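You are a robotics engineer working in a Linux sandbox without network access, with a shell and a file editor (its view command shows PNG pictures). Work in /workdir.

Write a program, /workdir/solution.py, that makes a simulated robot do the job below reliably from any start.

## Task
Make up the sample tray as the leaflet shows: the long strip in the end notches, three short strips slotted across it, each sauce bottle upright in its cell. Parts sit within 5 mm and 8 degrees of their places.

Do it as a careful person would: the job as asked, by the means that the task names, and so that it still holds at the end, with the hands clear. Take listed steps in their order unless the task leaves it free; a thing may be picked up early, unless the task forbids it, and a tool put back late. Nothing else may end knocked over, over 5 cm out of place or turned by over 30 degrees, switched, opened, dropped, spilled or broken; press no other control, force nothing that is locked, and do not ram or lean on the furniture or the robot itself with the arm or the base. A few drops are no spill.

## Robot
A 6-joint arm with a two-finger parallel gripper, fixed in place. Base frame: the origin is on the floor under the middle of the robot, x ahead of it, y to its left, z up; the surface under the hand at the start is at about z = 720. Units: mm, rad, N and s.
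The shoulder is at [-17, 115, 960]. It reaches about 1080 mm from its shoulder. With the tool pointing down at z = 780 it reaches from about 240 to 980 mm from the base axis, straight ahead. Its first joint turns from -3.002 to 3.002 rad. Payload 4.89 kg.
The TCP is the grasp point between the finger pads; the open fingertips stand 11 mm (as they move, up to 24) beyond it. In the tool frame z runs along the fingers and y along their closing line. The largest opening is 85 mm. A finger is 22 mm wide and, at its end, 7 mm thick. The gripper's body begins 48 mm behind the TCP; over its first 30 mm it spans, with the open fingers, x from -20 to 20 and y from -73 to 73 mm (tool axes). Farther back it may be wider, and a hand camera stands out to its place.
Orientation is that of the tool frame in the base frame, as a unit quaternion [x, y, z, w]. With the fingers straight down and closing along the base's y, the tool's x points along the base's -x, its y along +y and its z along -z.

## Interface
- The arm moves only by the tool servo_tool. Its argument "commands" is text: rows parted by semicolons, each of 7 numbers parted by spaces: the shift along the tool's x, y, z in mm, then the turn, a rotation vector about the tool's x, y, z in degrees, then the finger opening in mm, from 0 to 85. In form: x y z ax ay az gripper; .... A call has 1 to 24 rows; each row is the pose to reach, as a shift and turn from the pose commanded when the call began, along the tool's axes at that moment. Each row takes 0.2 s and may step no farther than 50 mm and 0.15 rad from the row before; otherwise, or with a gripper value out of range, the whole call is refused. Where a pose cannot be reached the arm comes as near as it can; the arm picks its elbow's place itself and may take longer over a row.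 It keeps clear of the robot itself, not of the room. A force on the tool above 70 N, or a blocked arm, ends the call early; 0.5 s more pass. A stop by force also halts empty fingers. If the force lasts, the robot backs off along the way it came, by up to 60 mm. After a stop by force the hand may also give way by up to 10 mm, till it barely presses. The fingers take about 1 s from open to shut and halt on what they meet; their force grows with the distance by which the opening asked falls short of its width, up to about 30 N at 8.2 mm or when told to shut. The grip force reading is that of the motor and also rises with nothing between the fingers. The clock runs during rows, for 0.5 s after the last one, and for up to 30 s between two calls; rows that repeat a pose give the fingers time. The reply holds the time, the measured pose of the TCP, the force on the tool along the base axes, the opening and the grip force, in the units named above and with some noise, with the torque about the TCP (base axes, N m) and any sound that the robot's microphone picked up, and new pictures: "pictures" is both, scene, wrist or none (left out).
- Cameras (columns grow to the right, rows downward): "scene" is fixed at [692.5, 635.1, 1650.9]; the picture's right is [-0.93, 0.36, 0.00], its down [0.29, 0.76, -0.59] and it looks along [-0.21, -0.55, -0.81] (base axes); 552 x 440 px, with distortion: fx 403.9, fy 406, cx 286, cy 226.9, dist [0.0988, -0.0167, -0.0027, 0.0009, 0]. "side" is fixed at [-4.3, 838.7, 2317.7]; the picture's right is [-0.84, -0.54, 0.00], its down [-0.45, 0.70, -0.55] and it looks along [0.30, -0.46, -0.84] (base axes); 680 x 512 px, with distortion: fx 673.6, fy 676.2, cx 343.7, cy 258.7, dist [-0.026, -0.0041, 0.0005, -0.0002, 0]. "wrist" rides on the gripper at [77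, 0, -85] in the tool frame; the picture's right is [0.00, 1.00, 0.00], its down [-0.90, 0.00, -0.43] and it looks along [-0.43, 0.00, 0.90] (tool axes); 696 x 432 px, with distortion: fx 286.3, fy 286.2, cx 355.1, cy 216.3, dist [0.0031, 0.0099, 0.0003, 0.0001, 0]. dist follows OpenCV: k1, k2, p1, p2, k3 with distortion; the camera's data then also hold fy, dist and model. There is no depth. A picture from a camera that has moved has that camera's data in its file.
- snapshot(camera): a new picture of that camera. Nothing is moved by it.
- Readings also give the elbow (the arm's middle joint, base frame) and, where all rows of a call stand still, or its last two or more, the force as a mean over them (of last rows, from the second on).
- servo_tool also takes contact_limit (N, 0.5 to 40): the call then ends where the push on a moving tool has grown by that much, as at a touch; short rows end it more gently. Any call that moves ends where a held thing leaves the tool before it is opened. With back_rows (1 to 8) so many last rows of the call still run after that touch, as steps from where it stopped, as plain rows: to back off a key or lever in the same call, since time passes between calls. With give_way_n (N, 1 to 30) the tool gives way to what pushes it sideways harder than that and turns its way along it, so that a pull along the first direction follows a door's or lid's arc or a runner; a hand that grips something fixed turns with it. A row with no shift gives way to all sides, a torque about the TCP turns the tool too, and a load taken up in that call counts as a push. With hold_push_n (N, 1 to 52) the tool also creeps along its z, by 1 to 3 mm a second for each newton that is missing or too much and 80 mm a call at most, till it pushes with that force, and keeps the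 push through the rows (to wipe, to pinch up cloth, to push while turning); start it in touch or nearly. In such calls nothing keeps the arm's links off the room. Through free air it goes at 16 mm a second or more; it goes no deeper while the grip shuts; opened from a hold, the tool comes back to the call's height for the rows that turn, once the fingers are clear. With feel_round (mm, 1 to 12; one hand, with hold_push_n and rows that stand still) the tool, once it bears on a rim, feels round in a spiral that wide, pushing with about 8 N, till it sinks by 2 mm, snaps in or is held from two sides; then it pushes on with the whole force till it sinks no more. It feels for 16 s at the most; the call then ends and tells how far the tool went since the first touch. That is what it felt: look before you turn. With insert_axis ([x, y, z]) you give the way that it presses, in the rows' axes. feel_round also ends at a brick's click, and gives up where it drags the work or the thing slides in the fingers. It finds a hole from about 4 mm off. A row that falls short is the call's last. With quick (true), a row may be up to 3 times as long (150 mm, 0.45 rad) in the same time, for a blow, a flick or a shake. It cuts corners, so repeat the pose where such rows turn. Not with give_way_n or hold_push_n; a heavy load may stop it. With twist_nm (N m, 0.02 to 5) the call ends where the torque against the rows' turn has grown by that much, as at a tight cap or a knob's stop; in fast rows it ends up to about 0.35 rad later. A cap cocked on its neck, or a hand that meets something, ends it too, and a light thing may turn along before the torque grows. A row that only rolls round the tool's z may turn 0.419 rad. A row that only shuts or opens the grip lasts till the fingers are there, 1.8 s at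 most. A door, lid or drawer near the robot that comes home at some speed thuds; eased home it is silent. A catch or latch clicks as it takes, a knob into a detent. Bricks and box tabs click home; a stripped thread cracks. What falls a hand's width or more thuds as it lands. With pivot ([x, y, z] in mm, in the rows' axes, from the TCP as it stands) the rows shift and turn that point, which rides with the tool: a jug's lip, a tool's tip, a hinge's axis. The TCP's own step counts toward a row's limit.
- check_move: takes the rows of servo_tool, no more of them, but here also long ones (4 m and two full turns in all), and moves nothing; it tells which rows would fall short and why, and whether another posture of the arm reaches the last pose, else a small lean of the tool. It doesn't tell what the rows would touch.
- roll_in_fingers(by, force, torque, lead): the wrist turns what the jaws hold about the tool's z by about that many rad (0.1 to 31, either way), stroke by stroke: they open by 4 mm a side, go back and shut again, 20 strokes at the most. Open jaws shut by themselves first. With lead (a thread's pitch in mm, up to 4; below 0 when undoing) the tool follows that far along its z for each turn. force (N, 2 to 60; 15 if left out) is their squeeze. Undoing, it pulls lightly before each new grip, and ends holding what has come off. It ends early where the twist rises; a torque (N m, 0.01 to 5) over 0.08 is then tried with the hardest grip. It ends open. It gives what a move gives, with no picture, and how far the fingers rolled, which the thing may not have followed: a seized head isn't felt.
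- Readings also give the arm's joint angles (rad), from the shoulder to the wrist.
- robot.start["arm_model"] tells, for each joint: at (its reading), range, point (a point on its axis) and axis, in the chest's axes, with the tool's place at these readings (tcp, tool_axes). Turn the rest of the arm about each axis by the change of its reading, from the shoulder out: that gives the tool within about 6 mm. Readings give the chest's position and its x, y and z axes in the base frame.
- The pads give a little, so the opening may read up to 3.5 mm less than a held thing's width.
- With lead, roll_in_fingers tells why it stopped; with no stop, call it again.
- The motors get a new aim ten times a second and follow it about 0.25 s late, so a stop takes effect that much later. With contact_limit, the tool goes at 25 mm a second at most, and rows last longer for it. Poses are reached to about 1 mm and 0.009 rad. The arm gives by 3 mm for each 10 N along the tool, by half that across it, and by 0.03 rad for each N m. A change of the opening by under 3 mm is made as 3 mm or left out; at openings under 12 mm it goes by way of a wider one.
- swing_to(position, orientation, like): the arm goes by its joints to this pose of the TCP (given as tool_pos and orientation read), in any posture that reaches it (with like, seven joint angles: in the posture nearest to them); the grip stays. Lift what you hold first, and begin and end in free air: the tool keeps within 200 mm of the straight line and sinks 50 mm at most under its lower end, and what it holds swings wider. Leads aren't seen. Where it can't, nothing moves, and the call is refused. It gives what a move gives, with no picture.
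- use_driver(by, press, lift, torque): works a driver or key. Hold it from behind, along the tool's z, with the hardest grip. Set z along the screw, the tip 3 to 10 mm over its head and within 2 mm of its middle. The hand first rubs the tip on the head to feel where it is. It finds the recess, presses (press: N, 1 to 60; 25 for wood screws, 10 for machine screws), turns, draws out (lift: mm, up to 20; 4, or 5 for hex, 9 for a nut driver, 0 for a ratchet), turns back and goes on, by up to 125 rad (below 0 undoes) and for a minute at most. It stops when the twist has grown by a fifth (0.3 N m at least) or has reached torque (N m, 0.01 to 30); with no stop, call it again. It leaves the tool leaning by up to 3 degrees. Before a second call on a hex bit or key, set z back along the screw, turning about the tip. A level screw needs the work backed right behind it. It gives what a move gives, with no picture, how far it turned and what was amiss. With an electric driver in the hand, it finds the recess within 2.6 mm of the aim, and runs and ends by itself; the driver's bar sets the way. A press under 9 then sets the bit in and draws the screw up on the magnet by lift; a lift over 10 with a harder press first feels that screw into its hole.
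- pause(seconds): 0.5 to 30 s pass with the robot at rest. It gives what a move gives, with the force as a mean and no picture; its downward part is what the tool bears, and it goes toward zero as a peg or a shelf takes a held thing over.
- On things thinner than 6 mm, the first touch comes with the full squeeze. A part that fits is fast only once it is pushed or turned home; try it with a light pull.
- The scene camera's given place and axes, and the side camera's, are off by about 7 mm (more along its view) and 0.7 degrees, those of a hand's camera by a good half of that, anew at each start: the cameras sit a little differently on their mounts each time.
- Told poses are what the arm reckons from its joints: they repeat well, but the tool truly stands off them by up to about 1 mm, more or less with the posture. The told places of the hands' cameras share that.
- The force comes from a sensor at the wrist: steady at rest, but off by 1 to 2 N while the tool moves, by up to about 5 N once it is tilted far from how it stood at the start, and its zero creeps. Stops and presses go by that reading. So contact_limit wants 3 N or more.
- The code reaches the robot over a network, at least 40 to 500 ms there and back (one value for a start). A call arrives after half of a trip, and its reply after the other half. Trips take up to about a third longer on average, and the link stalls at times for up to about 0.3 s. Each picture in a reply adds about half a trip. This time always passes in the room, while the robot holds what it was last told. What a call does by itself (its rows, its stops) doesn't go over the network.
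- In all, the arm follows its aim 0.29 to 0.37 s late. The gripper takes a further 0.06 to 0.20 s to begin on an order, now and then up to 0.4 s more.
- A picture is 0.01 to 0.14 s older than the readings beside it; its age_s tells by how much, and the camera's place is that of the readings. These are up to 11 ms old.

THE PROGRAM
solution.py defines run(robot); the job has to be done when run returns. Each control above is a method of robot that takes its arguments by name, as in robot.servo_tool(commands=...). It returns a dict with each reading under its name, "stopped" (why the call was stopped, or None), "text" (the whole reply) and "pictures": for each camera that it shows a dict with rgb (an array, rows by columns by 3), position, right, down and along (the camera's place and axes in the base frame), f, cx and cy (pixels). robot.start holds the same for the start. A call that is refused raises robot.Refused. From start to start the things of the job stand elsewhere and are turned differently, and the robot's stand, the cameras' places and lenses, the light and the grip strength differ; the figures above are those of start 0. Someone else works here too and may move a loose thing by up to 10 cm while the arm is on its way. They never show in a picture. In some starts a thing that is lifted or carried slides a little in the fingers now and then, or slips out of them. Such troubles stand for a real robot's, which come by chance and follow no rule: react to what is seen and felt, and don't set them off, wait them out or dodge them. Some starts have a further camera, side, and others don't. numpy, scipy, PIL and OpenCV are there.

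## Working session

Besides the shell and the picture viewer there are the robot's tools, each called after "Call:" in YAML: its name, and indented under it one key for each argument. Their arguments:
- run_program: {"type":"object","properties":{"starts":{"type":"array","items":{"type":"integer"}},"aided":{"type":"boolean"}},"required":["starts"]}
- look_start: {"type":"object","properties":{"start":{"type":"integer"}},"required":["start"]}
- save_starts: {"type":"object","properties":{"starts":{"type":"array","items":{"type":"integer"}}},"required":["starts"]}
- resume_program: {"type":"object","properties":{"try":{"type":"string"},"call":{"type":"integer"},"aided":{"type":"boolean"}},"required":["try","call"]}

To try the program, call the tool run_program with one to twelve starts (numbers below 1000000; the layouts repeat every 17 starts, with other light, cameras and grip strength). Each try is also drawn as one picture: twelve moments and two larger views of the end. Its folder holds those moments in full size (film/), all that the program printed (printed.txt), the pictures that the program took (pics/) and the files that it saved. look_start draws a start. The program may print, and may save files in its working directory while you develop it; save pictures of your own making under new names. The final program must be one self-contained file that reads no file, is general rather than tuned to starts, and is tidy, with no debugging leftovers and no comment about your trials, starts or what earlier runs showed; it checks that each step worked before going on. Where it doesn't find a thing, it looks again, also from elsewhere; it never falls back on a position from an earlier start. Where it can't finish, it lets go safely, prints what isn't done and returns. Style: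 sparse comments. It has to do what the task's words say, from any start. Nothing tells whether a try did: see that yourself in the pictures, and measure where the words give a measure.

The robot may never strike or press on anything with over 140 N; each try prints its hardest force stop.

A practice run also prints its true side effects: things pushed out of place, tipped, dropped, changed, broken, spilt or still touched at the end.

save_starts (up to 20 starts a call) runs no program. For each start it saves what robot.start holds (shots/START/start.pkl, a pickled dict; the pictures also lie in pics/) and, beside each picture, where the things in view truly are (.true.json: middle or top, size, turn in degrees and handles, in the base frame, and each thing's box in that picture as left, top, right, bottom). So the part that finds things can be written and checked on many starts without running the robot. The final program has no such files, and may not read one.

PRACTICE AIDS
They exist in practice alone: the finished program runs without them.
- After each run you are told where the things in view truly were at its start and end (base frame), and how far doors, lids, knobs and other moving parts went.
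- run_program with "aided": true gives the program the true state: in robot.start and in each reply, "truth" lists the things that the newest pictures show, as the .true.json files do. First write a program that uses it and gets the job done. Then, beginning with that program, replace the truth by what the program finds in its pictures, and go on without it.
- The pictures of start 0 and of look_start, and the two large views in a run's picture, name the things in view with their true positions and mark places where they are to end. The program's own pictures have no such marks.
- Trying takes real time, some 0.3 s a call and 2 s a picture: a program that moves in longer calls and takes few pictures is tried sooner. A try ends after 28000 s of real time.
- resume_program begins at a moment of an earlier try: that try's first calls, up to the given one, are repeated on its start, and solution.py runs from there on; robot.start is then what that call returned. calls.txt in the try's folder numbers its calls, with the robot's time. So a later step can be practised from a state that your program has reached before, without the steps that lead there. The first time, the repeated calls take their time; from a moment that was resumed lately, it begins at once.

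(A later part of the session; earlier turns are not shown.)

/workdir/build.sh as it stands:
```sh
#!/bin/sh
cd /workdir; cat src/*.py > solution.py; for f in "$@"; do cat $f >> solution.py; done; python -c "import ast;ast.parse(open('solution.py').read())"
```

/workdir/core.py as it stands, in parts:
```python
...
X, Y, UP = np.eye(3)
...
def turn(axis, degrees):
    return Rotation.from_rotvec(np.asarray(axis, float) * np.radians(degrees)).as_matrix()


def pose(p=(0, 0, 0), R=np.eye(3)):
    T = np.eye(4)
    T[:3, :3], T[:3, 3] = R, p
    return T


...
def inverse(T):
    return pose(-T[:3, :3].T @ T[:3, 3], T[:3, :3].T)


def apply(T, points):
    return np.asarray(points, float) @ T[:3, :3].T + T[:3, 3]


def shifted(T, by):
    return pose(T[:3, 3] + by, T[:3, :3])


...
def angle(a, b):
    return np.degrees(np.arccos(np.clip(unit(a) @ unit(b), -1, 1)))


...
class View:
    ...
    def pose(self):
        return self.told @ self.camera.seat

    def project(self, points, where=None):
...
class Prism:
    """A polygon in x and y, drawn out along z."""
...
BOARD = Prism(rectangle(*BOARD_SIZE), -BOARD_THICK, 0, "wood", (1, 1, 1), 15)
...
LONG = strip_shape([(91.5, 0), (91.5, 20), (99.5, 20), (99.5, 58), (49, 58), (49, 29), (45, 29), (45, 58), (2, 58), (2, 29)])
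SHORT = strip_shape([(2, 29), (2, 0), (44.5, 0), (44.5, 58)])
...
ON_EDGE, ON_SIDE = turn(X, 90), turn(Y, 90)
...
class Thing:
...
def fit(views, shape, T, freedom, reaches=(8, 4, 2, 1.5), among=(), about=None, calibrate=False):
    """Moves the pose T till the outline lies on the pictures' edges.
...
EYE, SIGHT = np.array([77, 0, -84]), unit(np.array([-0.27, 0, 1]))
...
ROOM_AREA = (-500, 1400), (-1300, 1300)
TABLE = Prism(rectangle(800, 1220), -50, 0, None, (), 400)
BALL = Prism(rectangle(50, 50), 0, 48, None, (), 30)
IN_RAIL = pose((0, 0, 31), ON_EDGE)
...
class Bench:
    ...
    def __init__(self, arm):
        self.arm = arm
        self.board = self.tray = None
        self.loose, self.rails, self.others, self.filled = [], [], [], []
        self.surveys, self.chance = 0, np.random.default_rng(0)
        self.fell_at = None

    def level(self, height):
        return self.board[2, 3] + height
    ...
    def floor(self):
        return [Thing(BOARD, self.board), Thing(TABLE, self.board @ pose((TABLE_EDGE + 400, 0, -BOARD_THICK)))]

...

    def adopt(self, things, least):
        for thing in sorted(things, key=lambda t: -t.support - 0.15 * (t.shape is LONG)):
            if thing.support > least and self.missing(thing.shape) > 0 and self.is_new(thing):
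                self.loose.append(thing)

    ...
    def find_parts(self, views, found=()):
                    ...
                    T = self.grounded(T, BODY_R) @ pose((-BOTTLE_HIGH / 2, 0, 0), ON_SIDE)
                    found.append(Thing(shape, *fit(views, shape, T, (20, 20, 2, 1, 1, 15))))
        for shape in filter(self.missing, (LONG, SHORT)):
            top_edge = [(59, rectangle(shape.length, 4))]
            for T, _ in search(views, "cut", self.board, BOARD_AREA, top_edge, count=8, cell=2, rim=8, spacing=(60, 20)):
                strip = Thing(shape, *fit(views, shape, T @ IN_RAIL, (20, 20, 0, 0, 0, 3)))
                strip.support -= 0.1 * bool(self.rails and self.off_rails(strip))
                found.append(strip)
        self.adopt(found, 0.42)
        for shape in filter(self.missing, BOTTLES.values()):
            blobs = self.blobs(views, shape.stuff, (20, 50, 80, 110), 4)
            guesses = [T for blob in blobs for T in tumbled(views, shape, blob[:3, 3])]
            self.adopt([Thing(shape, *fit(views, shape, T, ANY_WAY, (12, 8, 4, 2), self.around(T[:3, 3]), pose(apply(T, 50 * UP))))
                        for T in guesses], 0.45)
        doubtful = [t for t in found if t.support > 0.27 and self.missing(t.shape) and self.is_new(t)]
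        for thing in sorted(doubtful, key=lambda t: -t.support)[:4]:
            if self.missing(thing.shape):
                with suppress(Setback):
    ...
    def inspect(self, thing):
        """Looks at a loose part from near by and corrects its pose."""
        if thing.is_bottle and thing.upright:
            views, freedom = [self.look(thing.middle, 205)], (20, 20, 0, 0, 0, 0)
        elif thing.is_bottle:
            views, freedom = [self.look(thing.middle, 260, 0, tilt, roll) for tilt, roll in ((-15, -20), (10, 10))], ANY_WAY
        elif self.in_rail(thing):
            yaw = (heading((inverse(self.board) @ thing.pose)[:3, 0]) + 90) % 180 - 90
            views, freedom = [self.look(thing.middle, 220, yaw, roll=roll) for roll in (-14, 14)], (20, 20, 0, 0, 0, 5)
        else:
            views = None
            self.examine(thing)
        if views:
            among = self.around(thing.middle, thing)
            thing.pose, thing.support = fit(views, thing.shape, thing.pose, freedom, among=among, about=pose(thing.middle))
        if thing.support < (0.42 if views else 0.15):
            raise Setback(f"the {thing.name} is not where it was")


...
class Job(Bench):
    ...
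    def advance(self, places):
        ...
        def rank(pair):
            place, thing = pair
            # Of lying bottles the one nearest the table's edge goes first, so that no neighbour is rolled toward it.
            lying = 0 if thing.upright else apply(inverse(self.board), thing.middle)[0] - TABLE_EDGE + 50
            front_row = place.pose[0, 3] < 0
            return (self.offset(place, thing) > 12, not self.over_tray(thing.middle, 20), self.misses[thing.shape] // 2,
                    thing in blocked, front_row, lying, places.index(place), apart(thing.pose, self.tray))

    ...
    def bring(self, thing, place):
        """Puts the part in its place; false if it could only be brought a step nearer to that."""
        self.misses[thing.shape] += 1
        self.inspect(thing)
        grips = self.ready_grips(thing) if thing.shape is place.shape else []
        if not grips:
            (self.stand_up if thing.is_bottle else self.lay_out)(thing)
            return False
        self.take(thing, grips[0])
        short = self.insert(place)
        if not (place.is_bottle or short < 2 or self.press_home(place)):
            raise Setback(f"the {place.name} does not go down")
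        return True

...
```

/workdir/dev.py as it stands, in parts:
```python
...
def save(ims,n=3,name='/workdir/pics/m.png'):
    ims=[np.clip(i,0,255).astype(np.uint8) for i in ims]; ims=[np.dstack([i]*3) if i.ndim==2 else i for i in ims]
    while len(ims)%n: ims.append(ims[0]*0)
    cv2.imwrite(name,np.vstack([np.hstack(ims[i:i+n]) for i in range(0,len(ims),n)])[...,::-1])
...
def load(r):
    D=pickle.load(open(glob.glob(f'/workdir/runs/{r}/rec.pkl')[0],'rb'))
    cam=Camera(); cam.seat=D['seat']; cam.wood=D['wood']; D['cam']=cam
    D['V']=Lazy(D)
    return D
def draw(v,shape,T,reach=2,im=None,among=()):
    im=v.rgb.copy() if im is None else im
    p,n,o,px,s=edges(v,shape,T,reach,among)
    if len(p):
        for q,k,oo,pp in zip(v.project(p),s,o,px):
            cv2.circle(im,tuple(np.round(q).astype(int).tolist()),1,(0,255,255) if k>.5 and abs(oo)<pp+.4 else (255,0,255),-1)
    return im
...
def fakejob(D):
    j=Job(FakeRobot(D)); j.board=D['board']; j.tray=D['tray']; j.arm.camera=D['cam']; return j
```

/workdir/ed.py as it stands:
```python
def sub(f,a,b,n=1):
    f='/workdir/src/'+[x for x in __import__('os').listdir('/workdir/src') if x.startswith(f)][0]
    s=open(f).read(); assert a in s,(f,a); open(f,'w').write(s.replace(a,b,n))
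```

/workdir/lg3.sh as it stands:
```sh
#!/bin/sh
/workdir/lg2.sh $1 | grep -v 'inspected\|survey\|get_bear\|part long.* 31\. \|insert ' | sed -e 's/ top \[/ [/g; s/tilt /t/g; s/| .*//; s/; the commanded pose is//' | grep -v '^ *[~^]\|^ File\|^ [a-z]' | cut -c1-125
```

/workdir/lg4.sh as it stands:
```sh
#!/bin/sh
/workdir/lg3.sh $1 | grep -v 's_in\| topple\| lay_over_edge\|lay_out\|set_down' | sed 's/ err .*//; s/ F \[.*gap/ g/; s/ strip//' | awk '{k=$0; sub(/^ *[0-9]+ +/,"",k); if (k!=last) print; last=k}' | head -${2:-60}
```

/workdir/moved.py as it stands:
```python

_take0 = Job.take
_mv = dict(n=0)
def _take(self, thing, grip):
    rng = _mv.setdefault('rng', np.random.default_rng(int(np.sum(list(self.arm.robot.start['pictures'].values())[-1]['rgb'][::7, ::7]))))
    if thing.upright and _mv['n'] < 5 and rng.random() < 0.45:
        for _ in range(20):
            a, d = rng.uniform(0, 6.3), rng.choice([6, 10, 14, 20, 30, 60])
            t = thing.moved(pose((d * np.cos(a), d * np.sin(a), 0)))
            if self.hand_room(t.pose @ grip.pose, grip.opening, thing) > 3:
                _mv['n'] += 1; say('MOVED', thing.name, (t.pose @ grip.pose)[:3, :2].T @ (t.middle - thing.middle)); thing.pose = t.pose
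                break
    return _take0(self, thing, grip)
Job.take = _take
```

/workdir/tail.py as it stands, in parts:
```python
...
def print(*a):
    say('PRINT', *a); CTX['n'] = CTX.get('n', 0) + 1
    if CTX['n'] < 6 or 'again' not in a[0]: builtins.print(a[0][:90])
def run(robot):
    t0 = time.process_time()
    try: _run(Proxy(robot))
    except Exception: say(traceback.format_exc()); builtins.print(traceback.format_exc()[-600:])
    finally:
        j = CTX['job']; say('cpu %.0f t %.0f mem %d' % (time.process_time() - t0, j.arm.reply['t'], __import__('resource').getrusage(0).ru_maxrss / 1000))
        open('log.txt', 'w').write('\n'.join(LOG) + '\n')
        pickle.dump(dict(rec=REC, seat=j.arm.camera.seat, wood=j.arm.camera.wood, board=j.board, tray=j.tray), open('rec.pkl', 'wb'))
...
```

Call:
run_program:
  starts: [1,3,11]
  aided: true

```text
start 1: the program ran to its end; ended at 1079 s after 521 calls; force stops 0; side effects: none; picture: runs/031_start1/film.png
truly, at the start (base frame, mm): long divider strip middle [615.0, 417.0, 763.0], turned 0.0 degrees; short divider strip middle [585.0, 467.0, 763.0], turned 0.0 degrees; short divider strip middle [585.0, 517.0, 763.0], turned 0.0 degrees; short divider strip middle [585.0, 567.0, 763.0], turned 0.0 degrees; red sauce bottle middle [563.0, 76.0, 794.0], turned 105.0 degrees; yellow sauce bottle middle [501.0, -109.0, 794.0], turned -95.0 degrees; green sauce bottle middle [548.0, -201.0, 794.0], turned 146.0 degrees; white sauce bottle middle [703.0, -19.0, 794.0], turned 24.0 degrees; red sauce bottle middle [637.0, -235.0, 794.0], turned 37.0 degrees; yellow sauce bottle middle [690.0, -88.0, 794.0], turned -90.0 degrees; green sauce bottle middle [620.0, -94.0, 794.0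], turned -84.0 degrees; white sauce bottle middle [679.0, 51.0, 794.0], turned 176.0 degrees; bottle work board middle [625.0, 182.0, 733.0], turned -90.0 degrees; white sample tray middle [650.0, 182.0, 753.0], turned -90.0 degrees
truly, at the end (base frame, mm): long divider strip middle [651.0, 179.0, 765.0], turned 90.0 degrees; short divider strip middle [539.0, 492.0, 755.0], turned -2.0 degrees; short divider strip middle [593.0, 521.0, 763.0], turned 0.0 degrees; short divider strip middle [651.0, 132.0, 765.0], turned 0.0 degrees; red sauce bottle middle [563.0, 77.0, 794.0], turned 105.0 degrees; yellow sauce bottle middle [501.0, -108.0, 794.0], turned -95.0 degrees; green sauce bottle middle [548.0, -200.0, 794.0], turned 146.0 degrees; white sauce bottle middle [703.0, -18.0, 794.0], turned 24.0 degrees; red sauce bottle middle [637.0, -234.0, 794.0], turned 37.0 degrees; yellow sauce bottle middle [690.0, -87.0, 794.0], turned -90.0 degrees; green sauce bottle middle [620.0, -93.0, 794.0], turned -84.0 degrees; white sauce bottle middle [679.0, 52.0, 794.0], turned 176.0 degrees; white sample tray middle [651.0, 179.0, 753.0], turned -90.0 degrees; bottle work board middle [625.0, 183.0, 733.0], turned -90.0 degrees; sample tray leaflet middle [943.0, 89.0, 853.0], turned -76.0 degrees; rubber ball middle [710.0, -167.0, 754.0], turned -90.0 degrees
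truly, parts that move: lid left corner tab turns from 85 (shut) to 0 (open) degrees: -0 at the start, -0 to -0 on the way, -0 at the end; lid left corner tab turns from 85 (shut) to 0 (open) degrees: -0 at the start, -0 to -0 on the way, -0 at the end
Trying again: the short strip does not go in
Trying again: the fingers missed the short strip
Trying again: the short strip does not go in
Trying again: the fingers met something short of the short strip
Trying again: the fingers met something short of the short strip
rows), **options))
              ~~~~~~~~~~~~~~~~~~~~~^^^^^^^^^^^^^^^^^^^^^^^^^^^^^^^^^^^^^^^^^^^^^^^^^^^^^^^^^^^^^^^^^^^^^^^^^^^^^^^^^^
  File "solution.py", line 1564, in <lambda>
    def __getattr__(s, n): return lambda **k: s.keep(getattr(s.r, n)(**k), k)
                                              ~~~~~~^^^^^^^^^^^^^^^^^^^^^^^^^
  File "solution.py", line 1585, in _limit
    if len(REC) > MAX_CALLS or time.process_time() > 500: raise RuntimeError('too many calls')
                                                          ^^^^^^^^^^^^^^^^^^^^^^^^^^^^^^^^^^^^
RuntimeError: too many calls

start 3: the program ran to its end; ended at 715 s after 373 calls; force stops 0; side effects: none; picture: runs/031_start3/film.png
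truly, at the start (base frame, mm): long divider strip middle [615.0, 367.0, 763.0], turned 0.0 degrees; short divider strip middle [585.0, 417.0, 763.0], turned 0.0 degrees; short divider strip middle [585.0, 467.0, 763.0], turned 0.0 degrees; short divider strip middle [585.0, 517.0, 763.0], turned 0.0 degrees; red sauce bottle middle [494.0, 185.0, 794.0], turned 142.0 degrees; yellow sauce bottle middle [513.0, -77.0, 794.0], turned 120.0 degrees; green sauce bottle middle [528.0, -267.0, 794.0], turned 111.0 degrees; white sauce bottle middle [560.0, 35.0, 794.0], turned 94.0 degrees; red sauce bottle middle [605.0, -218.0, 794.0], turned -90.0 degrees; yellow sauce bottle middle [700.0, -47.0, 794.0], turned -129.0 degrees; green sauce bottle middle [580.0, -89.0, 794.0], turned -174.0 degrees; white sauce bottle middle [635.0, -18.0, 794.0], turned 170.0 degrees; white sample tray middle [650.0, 132.0, 753.0], turned -90.0 degrees; bottle work board middle [625.0, 132.0, 733.0], turned -90.0 degrees
truly, at the end (base frame, mm): long divider strip middle [648.0, 133.0, 765.0], turned 90.0 degrees; short divider strip middle [648.0, 85.0, 765.0], turned 0.0 degrees; short divider strip middle [648.0, 132.0, 765.0], turned 0.0 degrees; short divider strip middle [649.0, 180.0, 765.0], turned 3.0 degrees; red sauce bottle middle [671.0, 204.0, 798.0], turned 156.0 degrees; yellow sauce bottle middle [624.0, 108.0, 798.0], turned 120.0 degrees; green sauce bottle middle [625.0, 156.0, 798.0], turned 110.0 degrees; white sauce bottle middle [671.0, 61.0, 798.0], turned 94.0 degrees; red sauce bottle middle [623.0, 62.0, 798.0], turned -90.0 degrees; yellow sauce bottle middle [671.0, 156.0, 798.0], turned -84.0 degrees; green sauce bottle middle [672.0, 108.0,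 798.0], turned -173.0 degrees; white sauce bottle middle [624.0, 203.0, 798.0], turned 169.0 degrees; white sample tray middle [648.0, 132.0, 753.0], turned -90.0 degrees; bottle work board middle [625.0, 132.0, 733.0], turned -90.0 degrees; rubber ball middle [710.0, -218.0, 754.0], turned -90.0 degrees; sample tray leaflet middle [990.0, 196.0, 853.0], turned -103.0 degrees
truly, parts that move: lid left corner tab turns from 85 (shut) to 0 (open) degrees: -0 at the start, -0 to -0 on the way, -0 at the end; lid left corner tab turns from 85 (shut) to 0 (open) degrees: -0 at the start, -0 to -0 on the way, -0 at the end; lid left corner tab turns from 85 (shut) to 0 (open) degrees: -0 at the start, -0 to -0 on the way, -0 at the end
Trying again: the fingers met something short of the red bottle
Trying again: the red bottle does not go in
Trying again: the fingers missed the red bottle
Trying again: the fingers met something short of the yellow bottle
The tray is made up.

start 11: the program ran to its end; ended at 1337 s after 521 calls; force stops 0; side effects: none; picture: runs/031_start11/film.png
truly, at the start (base frame, mm): long divider strip middle [615.0, 417.0, 763.0], turned 0.0 degrees; short divider strip middle [585.0, 467.0, 763.0], turned 0.0 degrees; short divider strip middle [585.0, 517.0, 763.0], turned 0.0 degrees; short divider strip middle [585.0, 567.0, 763.0], turned 0.0 degrees; red sauce bottle middle [546.0, 55.0, 794.0], turned -137.0 degrees; yellow sauce bottle middle [477.0, -60.0, 794.0], turned -32.0 degrees; green sauce bottle middle [514.0, -218.0, 794.0], turned -81.0 degrees; white sauce bottle middle [526.0, 140.0, 794.0], turned 76.0 degrees; red sauce bottle middle [634.0, -213.0, 794.0], turned -17.0 degrees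; yellow sauce bottle middle [690.0, -88.0, 794.0], turned -90.0 degrees; green sauce bottle middle [632.0, -77.0, 794.0], turned -1.0 degrees; white sauce bottle middle [668.0, 14.0, 794.0], turned 98.0 degrees; white sample tray middle [650.0, 182.0, 753.0], turned -90.0 degrees; bottle work board middle [625.0, 182.0, 733.0], turned -90.0 degrees; rubber ball middle [710.0, -168.0, 754.0], turned -90.0 degrees
truly, at the end (base frame, mm): long divider strip middle [648.0, 170.0, 765.0], turned 90.0 degrees; short divider strip middle [648.0, 123.0, 765.0], turned 0.0 degrees; short divider strip middle [648.0, 169.0, 765.0], turned 0.0 degrees; short divider strip middle [541.0, 620.0, 721.0], turned 0.0 degrees; red sauce bottle middle [546.0, 45.0, 794.0], turned -137.0 degrees; yellow sauce bottle middle [478.0, -71.0, 794.0], turned -32.0 degrees; green sauce bottle middle [515.0, -228.0, 794.0], turned -81.0 degrees; white sauce bottle middle [526.0, 130.0, 794.0], turned 76.0 degrees; red sauce bottle middle [635.0, -223.0, 794.0], turned -17.0 degrees; yellow sauce bottle middle [691.0, -98.0, 794.0], turned -90.0 degrees; green sauce bottle middle [633.0, -87.0, 794.0], turned -1.0 degrees; white sauce bottle middle [668.0, 4.0, 794.0], turned 98.0 degrees; lid left corner tab middle [425.0, 897.0, 644.0], turned to -0.0 degrees (shut 85.0, open 0.0); lid front flap middle [281.0, 892.0, 644.0], turned to 16.5 degrees (shut 74.0, open 0.0); lid front flap middle [282.0, 890.0, 639.0], turned to 9.6 degrees (shut 74.0, open 0.0); lid front flap middle [280.0, 890.0, 634.0], turned to 4.6 degrees (shut 74.0, open 0.0)
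truly, parts that move: lid left corner tab turns from 85 (shut) to 0 (open) degrees: -0 at the start, -0 to -0 on the way, -0 at the end; lid left corner tab turns from 85 (shut) to 0 (open) degrees: -0 at the start, -0 to -0 on the way, -0 at the end; lid left corner tab turns from 85 (shut) to 0 (open) degrees: -0 at the start, -0 to -0 on the way, -0 at the end; lid front flap turns from 74 (shut) to 0 (open) degrees: 16.5 at the start, 16.5 to 16.5 on the way, 16.5 at the end; lid front flap turns from 74 (shut) to 0 (open) degrees: 9.6 at the start, 9.6 to 9.6 on the way, 9.6 at the end; lid front flap turns from 74 (shut) to 0 (open) degrees: 4.6 at the start, 4.6 to 4.6 on the way, 4.6 at the end; lid left corner tab turns from 85 (shut) to 0 (open) degrees: -0.1 at the start, -0.1 to -0.1 on the way, -0.1 at the end; lid left corner tab turns from 85 (shut) to 0 (open) degrees: 0 at the start, 0 to 0 on the way, 0 at the end
Trying again: the fingers met something short of the short strip
Trying again: the short strip does not go in
Trying again: the fingers met something short of the short strip
Trying again: the short strip does not go in
Trying again: the fingers met something short of the short strip
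rows), **options))
              ~~~~~~~~~~~~~~~~~~~~~^^^^^^^^^^^^^^^^^^^^^^^^^^^^^^^^^^^^^^^^^^^^^^^^^^^^^^^^^^^^^^^^^^^^^^^^^^^^^^^^^^
  File "solution.py", line 1564, in <lambda>
    def __getattr__(s, n): return lambda **k: s.keep(getattr(s.r, n)(**k), k)
                                              ~~~~~~^^^^^^^^^^^^^^^^^^^^^^^^^
  File "solution.py", line 1585, in _limit
    if len(REC) > MAX_CALLS or time.process_time() > 500: raise RuntimeError('too many calls')
                                                          ^^^^^^^^^^^^^^^^^^^^^^^^^^^^^^^^^^^^
RuntimeError: too many calls
```

```bash
cd /workdir && f(){ ./lg4.sh $1 400 | grep -v "stop row.*g 2\.[0-9]\|insert" | cut -c1-90 | head -$2; }; f 031_start1 62; echo; f 031_start11 56
```

```text
 14 MOVED long [-3.6 4.8]
 14 take long [ -5.6 239.7 31. ] s=0.64
 32 MOVED short [9.8 2. ]
 32 take short [-48.9 287.6 31. ] s=0.64
 84 PRINT the short does not go in
 92 stop row 7 touch tcp [-28.8 287.4 71.2] g 3.2
106 MOVED short [ 3.4 -29.8]
106 take short [-40.9 255.5 31. ] s=0.63
110 PRINT the fingers missed the short
120 part short [-39. 336. 31.] s=0.45
123 MOVED short [-13.5 -3.8]
123 take short [-24.8 281.6 31. ] s=0.64
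175 PRINT the short does not go in
209 examined short [-45.6 308.4 25.1] [ 0 88 48] s=0.39
212 MOVED short [ -0.7 -20. ]
212 take short [-38.3 365. 31. ] s=0.67
215 stop row 10 touch tcp [-17.9 365.6 78.3] g 19.6
215 PRINT the fingers met something short of the short
240 examined short [-45.6 308.7 25. ] [ 1 88 47] s=0.41
243 take short [-38.9 386.8 31. ] s=0.52
263 examined short [-45.7 308.4 25.1] [ 0 88 47] s=0.40
263 grip open 16 along 0 toolz [ 5. -8. -4.]
263 take short [-45.7 308.4 25.1] [ 0 88 47] s=0.40
267 stop row 9 touch tcp [-90.7 358.2 49.5] g 16.4
267 PRINT the fingers met something short of the short
294 examined short [-44.8 308.7 25.1] [ 0 89 46] s=0.39
300 examined short [-44.8 308.7 24.9] [ 0 89 46] s=0.39
300 grip open 16 along 0 toolz [ 5. -8. -4.]
300 take short [-44.8 308.7 24.9] [ 0 89 46] s=0.39
304 stop row 10 touch tcp [-80.1 359.5 51.3] g 16.0
304 PRINT the fingers met something short of the short
327 examined short [-44.4 309.2 24.8] [ 1 91 40] s=0.44
333 examined short [-44.5 309.1 24.7] [ 1 91 42] s=0.44
333 push short [-44.5 309.1 24.7] [ 1 91 42] s=0.44
363 examined short [-85. 309.5 23.7] [ 0 92 40] s=0.38
366 PRINT the short is not where it was
390 examined short [-84.8 309.6 23.3] [-1 92 40] s=0.39
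393 PRINT the short is not where it was
419 examined short [-84.9 309.5 23.5] [ 0 92 39] s=0.41
422 PRINT the short is not where it was
441 examined short [-85. 309.4 23.3] [ 0 92 39] s=0.40
444 PRINT the short is not where it was
478 examined short [-84.8 309.4 23.7] [ 0 92 40] s=0.40
481 PRINT the short is not where it was
503 examined short [-84.6 309.5 23.2] [ 0 92 40] s=0.40
506 PRINT the short is not where it was
521 Traceback (most recent call last):
RuntimeError: too many calls

521 cpu 138 t 1075 mem 515

 14 take long [ -9.8 235.3 31. ] s=0.72
 32 take short [-39.8 285.3 31. ] s=0.80
 49 MOVED short [ -1.2 -13.9]
 49 take short [-38.5 321.4 31. ] s=0.79
 52 stop row 9 touch tcp [-17.7 321.4 84.2] g 20.2
 52 PRINT the fingers met something short of the short
 65 MOVED short [-5.5 -2.3]
 65 take short [-34.3 333.5 31. ] s=0.59
115 PRINT the short does not go in
136 MOVED short [-15.2 13. ]
136 take short [-32.7 347.9 31. ] s=0.76
139 stop row 8 touch tcp [-12.5 348.1 84.3] g 20.2
139 PRINT the fingers met something short of the short
152 MOVED short [1.8 5.7]
152 take short [-49.6 341.1 31. ] s=0.71
172 MOVED short [-18.3 -8.1]
172 take short [-21.3 377.8 31. ] s=0.70
232 PRINT the short does not go in
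263 examined short [-119.4 369.3 -2.8] [-100 2 -8] s=0.16
268 examined short [-89.3 27.4 36.8] [13 0 99] s=0.07
279 examined short [-119.4 374.7 8.4] [-98 -4 -18] s=0.12
291 examined short [-45.3 414.5 3.9] [ 1 85 -53] s=0.46
297 examined short [-45.3 414.7 3.7] [ 1 85 -53] s=0.45
297 push short [-45.3 414.7 3.7] [ 1 85 -53] s=0.45
301 stop row 8 touch tcp [ 16.9 413.8 24.3] g 0.0
327 examined short [-84.9 426.9 -1.7] [ 3 94 -34] s=0.51
333 examined short [-85. 427.1 -1.7] [ 3 94 -34] s=0.51
333 push short [-85. 427.1 -1.7] [ 3 94 -34] s=0.51
338 stop row 3 touch tcp [-95.1 379.6 26.5] g 0.0
359 examined short [-84.6 429. -1.9] [ 2 95 -32] s=0.52
365 examined short [-84.6 428.8 -1.9] [ 2 95 -32] s=0.51
365 push short [-84.6 428.8 -1.9] [ 2 95 -32] s=0.51
369 stop row 8 touch tcp [-93.4 374.6 26.5] g 0.0
397 examined short [-82.4 446.8 -10. ] [ 1 100 -6] s=0.54
403 examined short [-82.1 447.1 -10.5] [ 0 100 0] s=0.54
403 push short [-82.1 447.1 -10.5] [ 0 100 0] s=0.54
406 stop row 8 touch tcp [-82.2 492.1 12.3] g 25.6
407 stop row 4 touch tcp [-81.7 485.4 12.7] g 25.6
431 examined short [-82.5 443.7 -10.5] [ 1 100 0] s=0.54
437 examined short [-82.7 443.7 -10.5] [ 1 100 0] s=0.54
437 push short [-82.7 443.7 -10.5] [ 1 100 0] s=0.54
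440 stop row 8 touch tcp [-82.1 490.4 12.4] g 26.3
441 stop row 4 touch tcp [-82. 482.2 13. ] g 26.3
462 examined short [-82.9 440.8 -10.5] [ 1 100 0] s=0.54
468 examined short [-82.8 441. -10.5] [ 0 100 0] s=0.53
468 push short [-82.8 441. -10.5] [ 0 100 0] s=0.53
471 stop row 8 touch tcp [-81.7 487.5 12.2] g 25.9
472 stop row 4 touch tcp [-82.5 479.8 12.5] g 25.9
496 examined short [-83.1 439.2 -10.2] [ 1 100 -7] s=0.54
502 examined short [-83.1 439. -10.5] [ 0 100 0] s=0.53
502 grip open 68 along 16 toolz [ -0. 0. -10.]
502 take short [-83.1 439. -10.5] [ 0 100 0] s=0.53
505 stop row 13 touch tcp [-94.8 439.1 16.8] g 68.4
505 PRINT the fingers met something short of the short
521 Traceback (most recent call last):
RuntimeError: too many calls
```

```bash
cd /workdir && grep -a "^3[4-6][0-9] " runs/031_start1/log.txt | grep -v "bottle\|tray\|strips_in" | cut -c1-130; cat > t41.py <<'EOF'
from dev import *
D=load('031_start1'); j=fakejob(D)
T=D['board']@pose((-32,339,0))@IN_RAIL
ims=[]
for i in [k for k in D['V'] if 363<k<=366]:
    v=D['V'][i]; P,s=fit([v],SHORT,T,(20,20,0,0,0,5),about=pose(T[:3,3])); print(i,s,apply(inverse(D['board']),P[:3,3]))
    u=v.project(T[None,:3,3])[0].astype(int); im=draw(v,SHORT,P); ims.append(cv2.resize(im[max(u[1]-90,0):u[1]+90,max(u[0]-120,0):u[0]+120],(400,300)))
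save(ims,2)
EOF
python t41.py
```

```text
348    measured long strip [26.6 -2.1 32.4] top [  1   0 100] s=0.74 err [-0.4  1.3 -0.6] tilt 0 off [ 0.4  0.9 -0.6]
348    measured short strip [ 26.8 -49.8  31.6] top [ -1   0 100] s=0.78 err [-0.1  0.5 -1.4] tilt 0 off [ 0.6  0.1 -1.4]
348    measured short strip [26.2 -3.  33. ] top [  0   0 100] s=0.00 err [-0.8 47.4 -0. ] tilt 0 off [0. 0. 0.]
348    measured short strip [25.3 45.1 33.2] top [ -1   1 100] s=0.08 err [-1.7 95.5  0.2] tilt 0 off [-0.8  1.1  0.2]
351    part short strip [-31.5 339.9  31. ] top [  0   0 100] s=0.45 err [-0.6  1.2 -0. ] tilt 7
351    others [[85.0, -350.0, 0.0]]
363    examined short strip [-85.  309.5  23.7] top [ 0 92 40] s=0.38 err [-0.1 -0.2  0.7] tilt 68
366 PRINT Trying again: the short strip is not where it was
366 survey
364 0.36761037433752 [-30.66 336.46  31.  ]
365 0.5456532036686009 [-30.45 340.38  31.  ]
366 0.6162247582475896 [-20.05 339.14  31.  ]
```

View /workdir/pics/m.png

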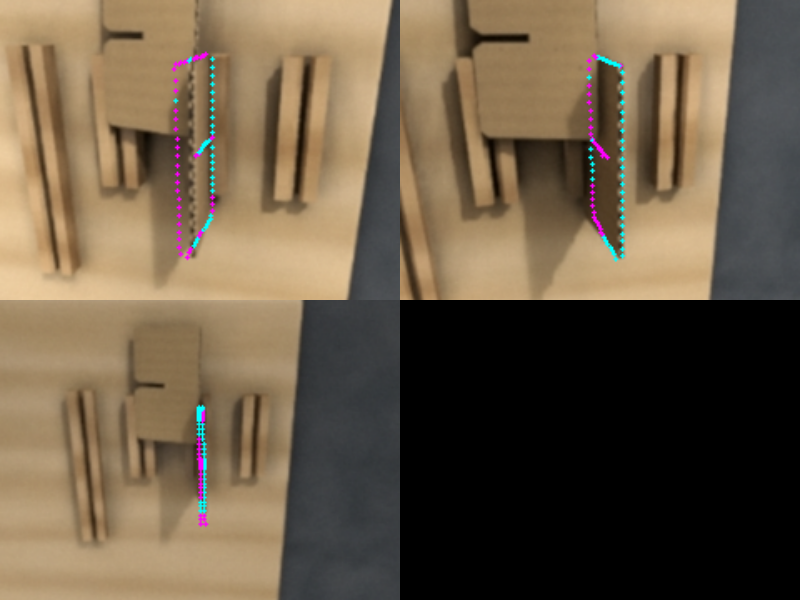

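```bash
cd /workdir && python - <<'EOF'
from ed import sub
sub('e',"""TABLE = Prism(""","""SLAB = Prism(BOARD.polygon, -60, 0, None, (), 300)
TABLE = Prism(""")
sub('e',"return [Thing(BOARD, self.board), Thing(TABLE","return [Thing(SLAB, self.board), Thing(TABLE")
sub('e',"""        self.fell_at = None

""","""        self.fell_at, self.visited = None, []

""")
sub('e',"""    def adopt(self, things, least):""","""    def visits(self, thing):
        \"\"\"How often the hand has already gone for a part at that spot.\"\"\"
        return sum(np.linalg.norm(thing.middle - point) < 12 for point in self.visited)

    def adopt(self, things, least):""")
sub('e',"""        self.adopt(found, 0.42)
""","""        self.adopt([t for t in found if self.visits(t) < 2 or t.support > 0.65], 0.42)
""")
sub('e',"""        \"\"\"Looks at a loose part from near by and corrects its pose.\"\"\"
""","""        \"\"\"Looks at a loose part from near by and corrects its pose.\"\"\"
        guesses = [thing.pose]
""")
sub('e',"""for roll in (-14, 14)], (20, 20, 0, 0, 0, 5)
""","""for roll in (-14, 14)], (20, 20, 0, 0, 0, 5)
            guesses += [thing.pose @ pose(R=turn(X, lean)) for lean in (-8, -4, 4, 8)]
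""")
sub('e',"""            thing.pose, thing.support = fit(views, thing.shape, thing.pose, freedom, among=among, about=pose(thing.middle))
""","""            fits = [fit(views, thing.shape, T, freedom, among=among, about=pose(thing.middle)) for T in guesses]
            thing.pose, thing.support = fits[0] if fits[0][1] > 0.55 else max(fits, key=lambda f: f[1])
""")
sub('f',"self.misses[thing.shape] // 2,\n","self.visits(thing) // 2,\n")
sub('f',"""        self.misses[thing.shape] += 1
""","""        self.misses[thing.shape] += 1
        self.visited.append(thing.middle)
""")
EOF
cat > t42.py <<'EOF'
from dev import *
import re
# replay the two near looks before every take of a strip from a rail
for r in sys.argv[1:]:
    D=load(r); j=fakejob(D); R=D['rec']; out=[]
    ks=[k for k in D['V'] if R[k][0].endswith('inspect') and k+1 in D['V'].k and R[k+1][0].endswith('inspect')]
    for k in ks:
        vs=[D['V'][k],D['V'][k+1]]; c=np.mean([v.tool[:3,3] for v in vs],0)
        tr=[t for t in R[k+1][2].get('truth') or [] if 'div' in t['name'] and t['tilt']<12 and abs(t['centre'][2]-763)<3]
        at=vs[0].tool[:3,3]+vs[0].tool[:3,:3]@(SIGHT*220+EYE)
        tr=[t for t in tr if np.linalg.norm(at-t['centre'])<25]
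        if not tr: continue
        t=tr[0]; T=pose(t['centre'],D['board'][:3,:3]@ON_EDGE); th=Thing(LONG if 'long' in t['name'] else SHORT,shifted(T,[1,1,0]))
        j.loose=[th]+[Thing(LONG if 'long' in u['name'] else SHORT,pose(u['centre'],T[:3,:3])) for u in R[k+1][2]['truth'] if 'div' in u['name'] and u is not t and u['tilt']<12 and abs(u['centre'][2]-763)<1.5]
        it=iter(vs); j.look=lambda *a,**kw: next(it)
        try: j.inspect(th)
        except Setback: pass
        out.append('%d: %.2f lean %.0f/%d e%.1f'%(k,th.support,angle(th.top,UP),t['tilt'],np.linalg.norm(th.middle-t['centre'])))
    print(r,' | '.join(out[:9]))
EOF
python t42.py 031_start1 031_start11 029_start16 029_start10 029_start32 026_start2 026_start5
```

```text
031_start1 12: 0.64 lean 0/0 e0.3 | 30: 0.64 lean 0/0 e0.2 | 104: 0.63 lean 0/0 e0.4 | 121: 0.64 lean 0/0 e0.5 | 195: 0.41 lean 4/6 e0.8 | 196: 0.56 lean 4/6 e4.3 | 210: 0.67 lean 0/0 e0.8 | 226: 0.40 lean 4/6 e0.5 | 227: 0.58 lean 4/6 e4.6
031_start11 12: 0.72 lean 0/0 e0.3 | 30: 0.80 lean 0/0 e0.3 | 47: 0.79 lean 0/0 e0.2 | 63: 0.59 lean 0/3 e1.7 | 134: 0.76 lean 0/0 e0.6 | 150: 0.71 lean 0/0 e0.3 | 170: 0.70 lean 0/0 e0.4
029_start16 12: 0.67 lean 0/0 e1.0 | 30: 0.64 lean 0/0 e1.0 | 59: 0.58 lean 0/0 e0.9 | 94: 0.59 lean 0/0 e0.9
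029_start10 12: 0.65 lean 0/0 e0.4 | 152: 0.72 lean 0/0 e0.3 | 169: 0.65 lean 0/0 e0.5 | 189: 0.64 lean 0/0 e0.5
029_start32 12: 0.74 lean 0/0 e1.3 | 240: 0.76 lean 0/0 e1.0 | 257: 0.71 lean 0/0 e1.6 | 277: 0.75 lean 0/0 e1.8
026_start2 12: 0.74 lean 0/0 e0.4 | 30: 0.74 lean 0/0 e0.7 | 53: 0.69 lean 0/0 e0.7 | 73: 0.69 lean 0/0 e1.4
026_start5 12: 0.68 lean 0/0 e0.5 | 31: 0.68 lean 0/0 e0.5 | 48: 0.70 lean 0/0 e0.3 | 68: 0.81 lean 0/0 e0.4
```

```bash
cd /workdir && sed -i '2s/.*/P_STRIP, P_BOTTLE, MOST, STOP_AFTER, MAX_CALLS = 0.2, 0.35, 3, 13, 750/; 3s/.*/P_CELL = 0.1/' drop2.py && sed -i 's/rng.choice(\[6, 10, 14, 20, 30, 60\])/rng.uniform(8 if thing.is_bottle else 30, 70)/; s/_mv\[.n.\] < 5 and rng.random() < 0.45/_mv["n"] < 1 and rng.random() < 0.2/' moved.py && sed -i 's/builtins.print(traceback.format_exc()\[-600:\])/builtins.print(traceback.format_exc()[-160:])/; s/CTX\[.n.\] < 6/CTX["n"] < 1/' tail.py && ./build.sh tail.py drop2.py moved.py
```

```text
(no output)
```

Call:
run_program:
  starts: [40,45,47,30]
  aided: true

```text
start 40: the program ran to its end; ended at 1680 s after 754 calls; force stops 0; side effects: sauce red a is still touched; picture: runs/032_start40/film.png
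truly, at the start (base frame, mm): long divider strip middle [715.0, 367.0, 763.0], turned 0.0 degrees; short divider strip middle [685.0, 417.0, 763.0], turned 0.0 degrees; short divider strip middle [685.0, 467.0, 763.0], turned 0.0 degrees; short divider strip middle [685.0, 517.0, 763.0], turned 0.0 degrees; red sauce bottle middle [780.0, -79.0, 794.0], turned 71.0 degrees; yellow sauce bottle middle [620.0, -138.0, 794.0], turned -90.0 degrees; green sauce bottle middle [688.0, -379.0, 740.0], turned -180.0 degrees; white sauce bottle middle [713.0, -35.0, 794.0], turned 47.0 degrees; red sauce bottle middle [684.0, -212.0, 794.0], turned -69.0 degrees; yellow sauce bottle middle [646.0, -64.0, 794.0], turned -2.0 degrees; green sauce bottle middle [701.0, -126.0, 794.0], turned 74.0 degrees; white sauce bottle middle [599.0, 63.0, 794.0], turned -105.0 degrees; rubber ball middle [810.0, -218.0, 754.0], turned -90.0 degrees
truly, at the end (base frame, mm): long divider strip middle [751.0, 133.0, 765.0], turned -90.0 degrees; short divider strip middle [751.0, 85.0, 765.0], turned 0.0 degrees; short divider strip middle [752.0, 179.0, 765.0], turned 179.0 degrees; short divider strip middle [751.0, 132.0, 765.0], turned 0.0 degrees; red sauce bottle middle [890.0, 230.0, 773.0], turned 97.0 degrees; yellow sauce bottle middle [727.0, 109.0, 798.0], turned -90.0 degrees; green sauce bottle middle [726.0, 155.0, 798.0], turned -10.0 degrees; white sauce bottle middle [727.0, 202.0, 798.0], turned 46.0 degrees; red sauce bottle middle [774.0, 203.0, 798.0], turned -72.0 degrees; yellow sauce bottle middle [774.0, 156.0, 798.0], turned -3.0 degrees; green sauce bottle middle [774.0, 109.0, 798.0], turned 75.0 degrees; white sauce bottle middle [774.0, 62.0, 798.0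], turned -105.0 degrees; white sample tray middle [751.0, 132.0, 753.0], turned -90.0 degrees; bottle work board middle [725.0, 132.0, 733.0], turned -90.0 degrees; sample tray leaflet middle [1056.0, 67.0, 853.0], turned -74.0 degrees; rubber ball middle [810.0, -218.0, 754.0], turned -90.0 degrees
truly, parts that move: lid left corner tab turns from 85 (shut) to 0 (open) degrees: -0 at the start, -0 to -0 on the way, -0 at the end; lid left corner tab turns from 85 (shut) to 0 (open) degrees: -0 at the start, -0 to -0 on the way, -0 at the end; lid left corner tab turns from 85 (shut) to 0 (open) degrees: -0.1 at the start, -0.1 to -0.1 on the way, -0.1 at the end; lid left corner tab turns from 85 (shut) to 0 (open) degrees: -0.1 at the start, -0.1 to -0.1 on the way, -0.1 at the end; lid left corner tab turns from 85 (shut) to 0 (open) degrees: 0 at the start, 0 to 0 on the way, 0 at the end; lid front flap turns from 74 (shut) to 0 (open) degrees: 16.5 at the start, 16.5 to 16.5 on the way, 16.5 at the end; lid front flap turns from 74 (shut) to 0 (open) degrees: 9.6 at the start, 9.6 to 9.6 on the way, 9.6 at the end; lid front flap turns from 74 (shut) to 0 (open) degrees: 9.6 at the start, 9.6 to 9.6 on the way, 9.6 at the end
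aise RuntimeError('too many calls')
                                                          ^^^^^^^^^^^^^^^^^^^^^^^^^^^^^^^^^^^^
RuntimeError: too many calls

start 45: the program ran to its end; ended at 1161 s after 485 calls; force stops 0; side effects: none; picture: runs/032_start45/film.png
truly, at the start (base frame, mm): long divider strip middle [615.0, 417.0, 763.0], turned 0.0 degrees; short divider strip middle [585.0, 467.0, 763.0], turned 0.0 degrees; short divider strip middle [585.0, 517.0, 763.0], turned 0.0 degrees; short divider strip middle [585.0, 567.0, 763.0], turned 0.0 degrees; red sauce bottle middle [546.0, 55.0, 794.0], turned -137.0 degrees; yellow sauce bottle middle [477.0, -60.0, 794.0], turned -32.0 degrees; green sauce bottle middle [514.0, -218.0, 794.0], turned -81.0 degrees; white sauce bottle middle [526.0, 140.0, 794.0], turned 76.0 degrees; red sauce bottle middle [634.0, -213.0, 794.0], turned -17.0 degrees; yellow sauce bottle middle [690.0, -88.0, 794.0], turned -90.0 degrees; green sauce bottle middle [632.0, -77.0, 794.0], turned -1.0 degrees; white sauce bottle middle [668.0, 14.0, 794.0], turned 98.0 degrees; rubber ball middle [710.0, -168.0, 754.0], turned -90.0 degrees
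truly, at the end (base frame, mm): long divider strip middle [650.0, 181.0, 765.0], turned 90.0 degrees; short divider strip middle [650.0, 134.0, 765.0], turned 0.0 degrees; short divider strip middle [650.0, 180.0, 765.0], turned 0.0 degrees; short divider strip middle [651.0, 228.0, 765.0], turned -1.0 degrees; red sauce bottle middle [673.0, 252.0, 798.0], turned 48.0 degrees; yellow sauce bottle middle [673.0, 204.0, 798.0], turned -180.0 degrees; green sauce bottle middle [625.0, 204.0, 798.0], turned -81.0 degrees; white sauce bottle middle [673.0, 112.0, 798.0], turned 76.0 degrees; red sauce bottle middle [626.0, 111.0, 798.0], turned 172.0 degrees; yellow sauce bottle middle [625.0, 157.0, 798.0], turned -173.0 degrees; green sauce bottle middle [673.0, 158.0, 798.0], turned -1.0 degrees; white sauce bottle middle [626.0, 251.0, 798.0], turned 98.0 degrees; white sample tray middle [650.0, 181.0, 753.0], turned -90.0 degrees; bottle work board middle [625.0, 182.0, 733.0], turned -90.0 degrees; rubber ball middle [710.0, -168.0, 754.0], turned -90.0 degrees; sample tray leaflet middle [1011.0, 90.0, 853.0], turned -72.0 degrees
truly, parts that move: lid left corner tab turns from 85 (shut) to 0 (open) degrees: -0 at the start, -0 to -0 on the way, -0 at the end; lid left corner tab turns from 85 (shut) to 0 (open) degrees: -0 at the start, -0 to -0 on the way, -0 at the end; lid left corner tab turns from 85 (shut) to 0 (open) degrees: -0 at the start, -0 to -0 on the way, -0 at the end
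The tray is made up.

start 47: the program ran to its end; ended at 1056 s after 490 calls; force stops 0; side effects: none; picture: runs/032_start47/film.png
truly, at the start (base frame, mm): long divider strip middle [665.0, 417.0, 763.0], turned 0.0 degrees; short divider strip middle [635.0, 467.0, 763.0], turned 0.0 degrees; short divider strip middle [635.0, 517.0, 763.0], turned 0.0 degrees; short divider strip middle [635.0, 567.0, 763.0], turned 0.0 degrees; red sauce bottle middle [740.0, -8.0, 794.0], turned -90.0 degrees; yellow sauce bottle middle [530.0, -79.0, 794.0], turned -75.0 degrees; green sauce bottle middle [577.0, -231.0, 794.0], turned -30.0 degrees; white sauce bottle middle [655.0, -8.0, 794.0], turned -90.0 degrees; red sauce bottle middle [688.0, -324.0, 740.0], turned -1.0 degrees; yellow sauce bottle middle [740.0, -88.0, 794.0], turned -90.0 degrees; green sauce bottle middle [636.0, -86.0, 794.0], turned 75.0 degrees; white sauce bottle middle [568.0, 75.0, 794.0], turned 18.0 degrees; white sample tray middle [700.0, 182.0, 753.0], turned -90.0 degrees; bottle work board middle [675.0, 182.0, 733.0], turned -90.0 degrees
truly, at the end (base frame, mm): long divider strip middle [701.0, 182.0, 765.0], turned 90.0 degrees; short divider strip middle [701.0, 135.0, 765.0], turned 0.0 degrees; short divider strip middle [701.0, 182.0, 765.0], turned 1.0 degrees; short divider strip middle [702.0, 229.0, 765.0], turned 178.0 degrees; red sauce bottle middle [726.0, 252.0, 798.0], turned -90.0 degrees; yellow sauce bottle middle [678.0, 158.0, 798.0], turned -75.0 degrees; green sauce bottle middle [678.0, 206.0, 798.0], turned -60.0 degrees; white sauce bottle middle [679.0, 252.0, 798.0], turned -90.0 degrees; red sauce bottle middle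 [678.0, 111.0, 798.0], turned -45.0 degrees; yellow sauce bottle middle [724.0, 205.0, 798.0], turned -91.0 degrees; green sauce bottle middle [725.0, 158.0, 798.0], turned 75.0 degrees; white sauce bottle middle [724.0, 112.0, 798.0], turned 17.0 degrees; white sample tray middle [701.0, 182.0, 753.0], turned -90.0 degrees; bottle work board middle [675.0, 182.0, 733.0], turned -90.0 degrees; sample tray leaflet middle [998.0, 65.0, 853.0], turned -102.0 degrees; rubber ball middle [760.0, -168.0, 754.0], turned -90.0 degrees
truly, parts that move: lid left corner tab turns from 85 (shut) to 0 (open) degrees: -0 at the start, -0 to -0 on the way, -0 at the end; lid left corner tab turns from 85 (shut) to 0 (open) degrees: -0 at the start, -0 to -0 on the way, -0 at the end; lid left corner tab turns from 85 (shut) to 0 (open) degrees: -0.1 at the start, -0.1 to -0.1 on the way, -0.1 at the end; lid left corner tab turns from 85 (shut) to 0 (open) degrees: -0.1 at the start, -0.1 to -0.1 on the way, -0.1 at the end; lid front flap turns from 74 (shut) to 0 (open) degrees: 16.5 at the start, 16.5 to 16.5 on the way, 16.5 at the end; lid front flap turns from 74 (shut) to 0 (open) degrees: 9.6 at the start, 9.6 to 9.6 on the way, 9.6 at the end; lid left corner tab turns from 85 (shut) to 0 (open) degrees: 0 at the start, 0 to 0 on the way, 0 at the end
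The tray is made up.

start 30: the program ran to its end; ended at 2020 s after 756 calls; force stops 0; side effects: none; picture: runs/032_start30/film.png
truly, at the start (base frame, mm): long divider strip middle [665.0, 417.0, 763.0], turned 0.0 degrees; short divider strip middle [635.0, 467.0, 763.0], turned 0.0 degrees; short divider strip middle [635.0, 517.0, 763.0], turned 0.0 degrees; short divider strip middle [635.0, 567.0, 763.0], turned 0.0 degrees; red sauce bottle middle [740.0, -8.0, 794.0], turned -90.0 degrees; yellow sauce bottle middle [530.0, -79.0, 794.0], turned -75.0 degrees; green sauce bottle middle [577.0, -231.0, 794.0], turned -30.0 degrees; white sauce bottle middle [655.0, -8.0, 794.0], turned -90.0 degrees; red sauce bottle middle [688.0, -324.0, 740.0], turned -1.0 degrees; yellow sauce bottle middle [740.0, -88.0, 794.0], turned -90.0 degrees; green sauce bottle middle [636.0, -86.0, 794.0], turned 75.0 degrees; white sauce bottle middle [568.0, 75.0, 794.0], turned 18.0 degrees; white sample tray middle [700.0, 182.0, 753.0], turned -90.0 degrees; bottle work board middle [675.0, 182.0, 733.0], turned -90.0 degrees; rubber ball middle [760.0, -168.0, 754.0], turned -90.0 degrees; sample tray leaflet middle [998.0, 65.0, 853.0], turned -102.0 degrees
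truly, at the end (base frame, mm): long divider strip middle [701.0, 182.0, 765.0], turned 90.0 degrees; short divider strip middle [702.0, 228.0, 765.0], turned 7.0 degrees; short divider strip middle [701.0, 135.0, 765.0], turned 1.0 degrees; short divider strip middle [701.0, 182.0, 765.0], turned 0.0 degrees; red sauce bottle middle [726.0, 253.0, 798.0], turned -91.0 degrees; yellow sauce bottle middle [725.0, 206.0, 798.0], turned -75.0 degrees; green sauce bottle middle [577.0, -231.0, 794.0], turned -30.0 degrees; white sauce bottle middle [675.0, 231.0, 818.0], turned -72.0 degrees; red sauce bottle middle [688.0, -324.0, 740.0], turned -1.0 degrees; yellow sauce bottle middle [759.0, 4.0, 752.0], turned -10.0 degrees; green sauce bottle middle [723.0, 159.0, 798.0], turned 75.0 degrees; white sauce bottle middle [725.0, 113.0, 798.0], turned 15.0 degrees; white sample tray middle [701.0, 183.0, 753.0], turned -90.0 degrees; bottle work board middle [675.0, 182.0, 733.0], turned -90.0 degrees; sample tray leaflet middle [998.0, 65.0, 853.0], turned -102.0 degrees
truly, parts that move: lid left corner tab turns from 85 (shut) to 0 (open) degrees: -0 at the start, -0 to -0 on the way, -0 at the end; lid left corner tab turns from 85 (shut) to 0 (open) degrees: -0 at the start, -0 to -0 on the way, -0 at the end; lid left corner tab turns from 85 (shut) to 0 (open) degrees: -0 at the start, -0 to -0 on the way, -0 at the end; lid front flap turns from 74 (shut) to 0 (open) degrees: 16.5 at the start, 16.5 to 16.5 on the way, 16.5 at the end; lid front flap turns from 74 (shut) to 0 (open) degrees: 4.6 at the start, 4.6 to 4.6 on the way, 4.6 at the end; lid front flap turns from 74 (shut) to 0 (open) degrees: 2.5 at the start, 2.5 to 2.5 on the way, 2.5 at the end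; lid left corner tab turns from 85 (shut) to 0 (open) degrees: -0.1 at the start, -0.1 to -0.1 on the way, -0.1 at the end; lid left corner tab turns from 85 (shut) to 0 (open) degrees: -0.1 at the start, -0.1 to -0.1 on the way, -0.1 at the end
aise RuntimeError('too many calls')
                                                          ^^^^^^^^^^^^^^^^^^^^^^^^^^^^^^^^^^^^
RuntimeError: too many calls
```

```bash
cd /workdir; f(){ ./lg4.sh $1 600 | grep -v "insert\|stop forced\|PRINT forced" | sed 's/ bottle//' | cut -c1-84; }; f 032_start40 | awk '/FORCED.*red/{p=1} p' | grep -a "red\|PRINT\|stop.*g [345]\|grip" | head -44; echo; f 032_start30 | awk '/FORCED.*(whi|yel)/{p=1} p' | head -50
```

```text
558 FORCED ['red [165 99 41] t67']
567 take red [ -40.7 -343.9 62. ] s=0.78
676 grip open 57 along 45 toolz [ 0. -2. -10.]
685 stop row 11 touch tcp [ -24.6 -228.9 26.7] g 40.0
691 grip open 57 along 50 toolz [-0. 7. -7.]
700 stop row 9 touch tcp [ -20.5 -245.7 55.6] g 40.4
705 PRINT the green is not where it was
714 grip open 57 along 50 toolz [ 7. -0. -7.]
723 stop row 11 touch tcp [ -24.5 -249.5 50.3] g 40.4
748 stand_up red [164.8 98.5 40.8] [85 35 39] s=0.94
748 grip open 57 along 48 toolz [ 0. 0. -10.]
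748 take red [164.8 98.5 40.8] [85 35 39] s=0.94

698 FORCED ['whi [ 0 49 86] t46']
734 PRINT no short is to be seen
751 Traceback (most recent call last):
RuntimeError: too many calls

751 cpu 452 t 1992 mem 562
```

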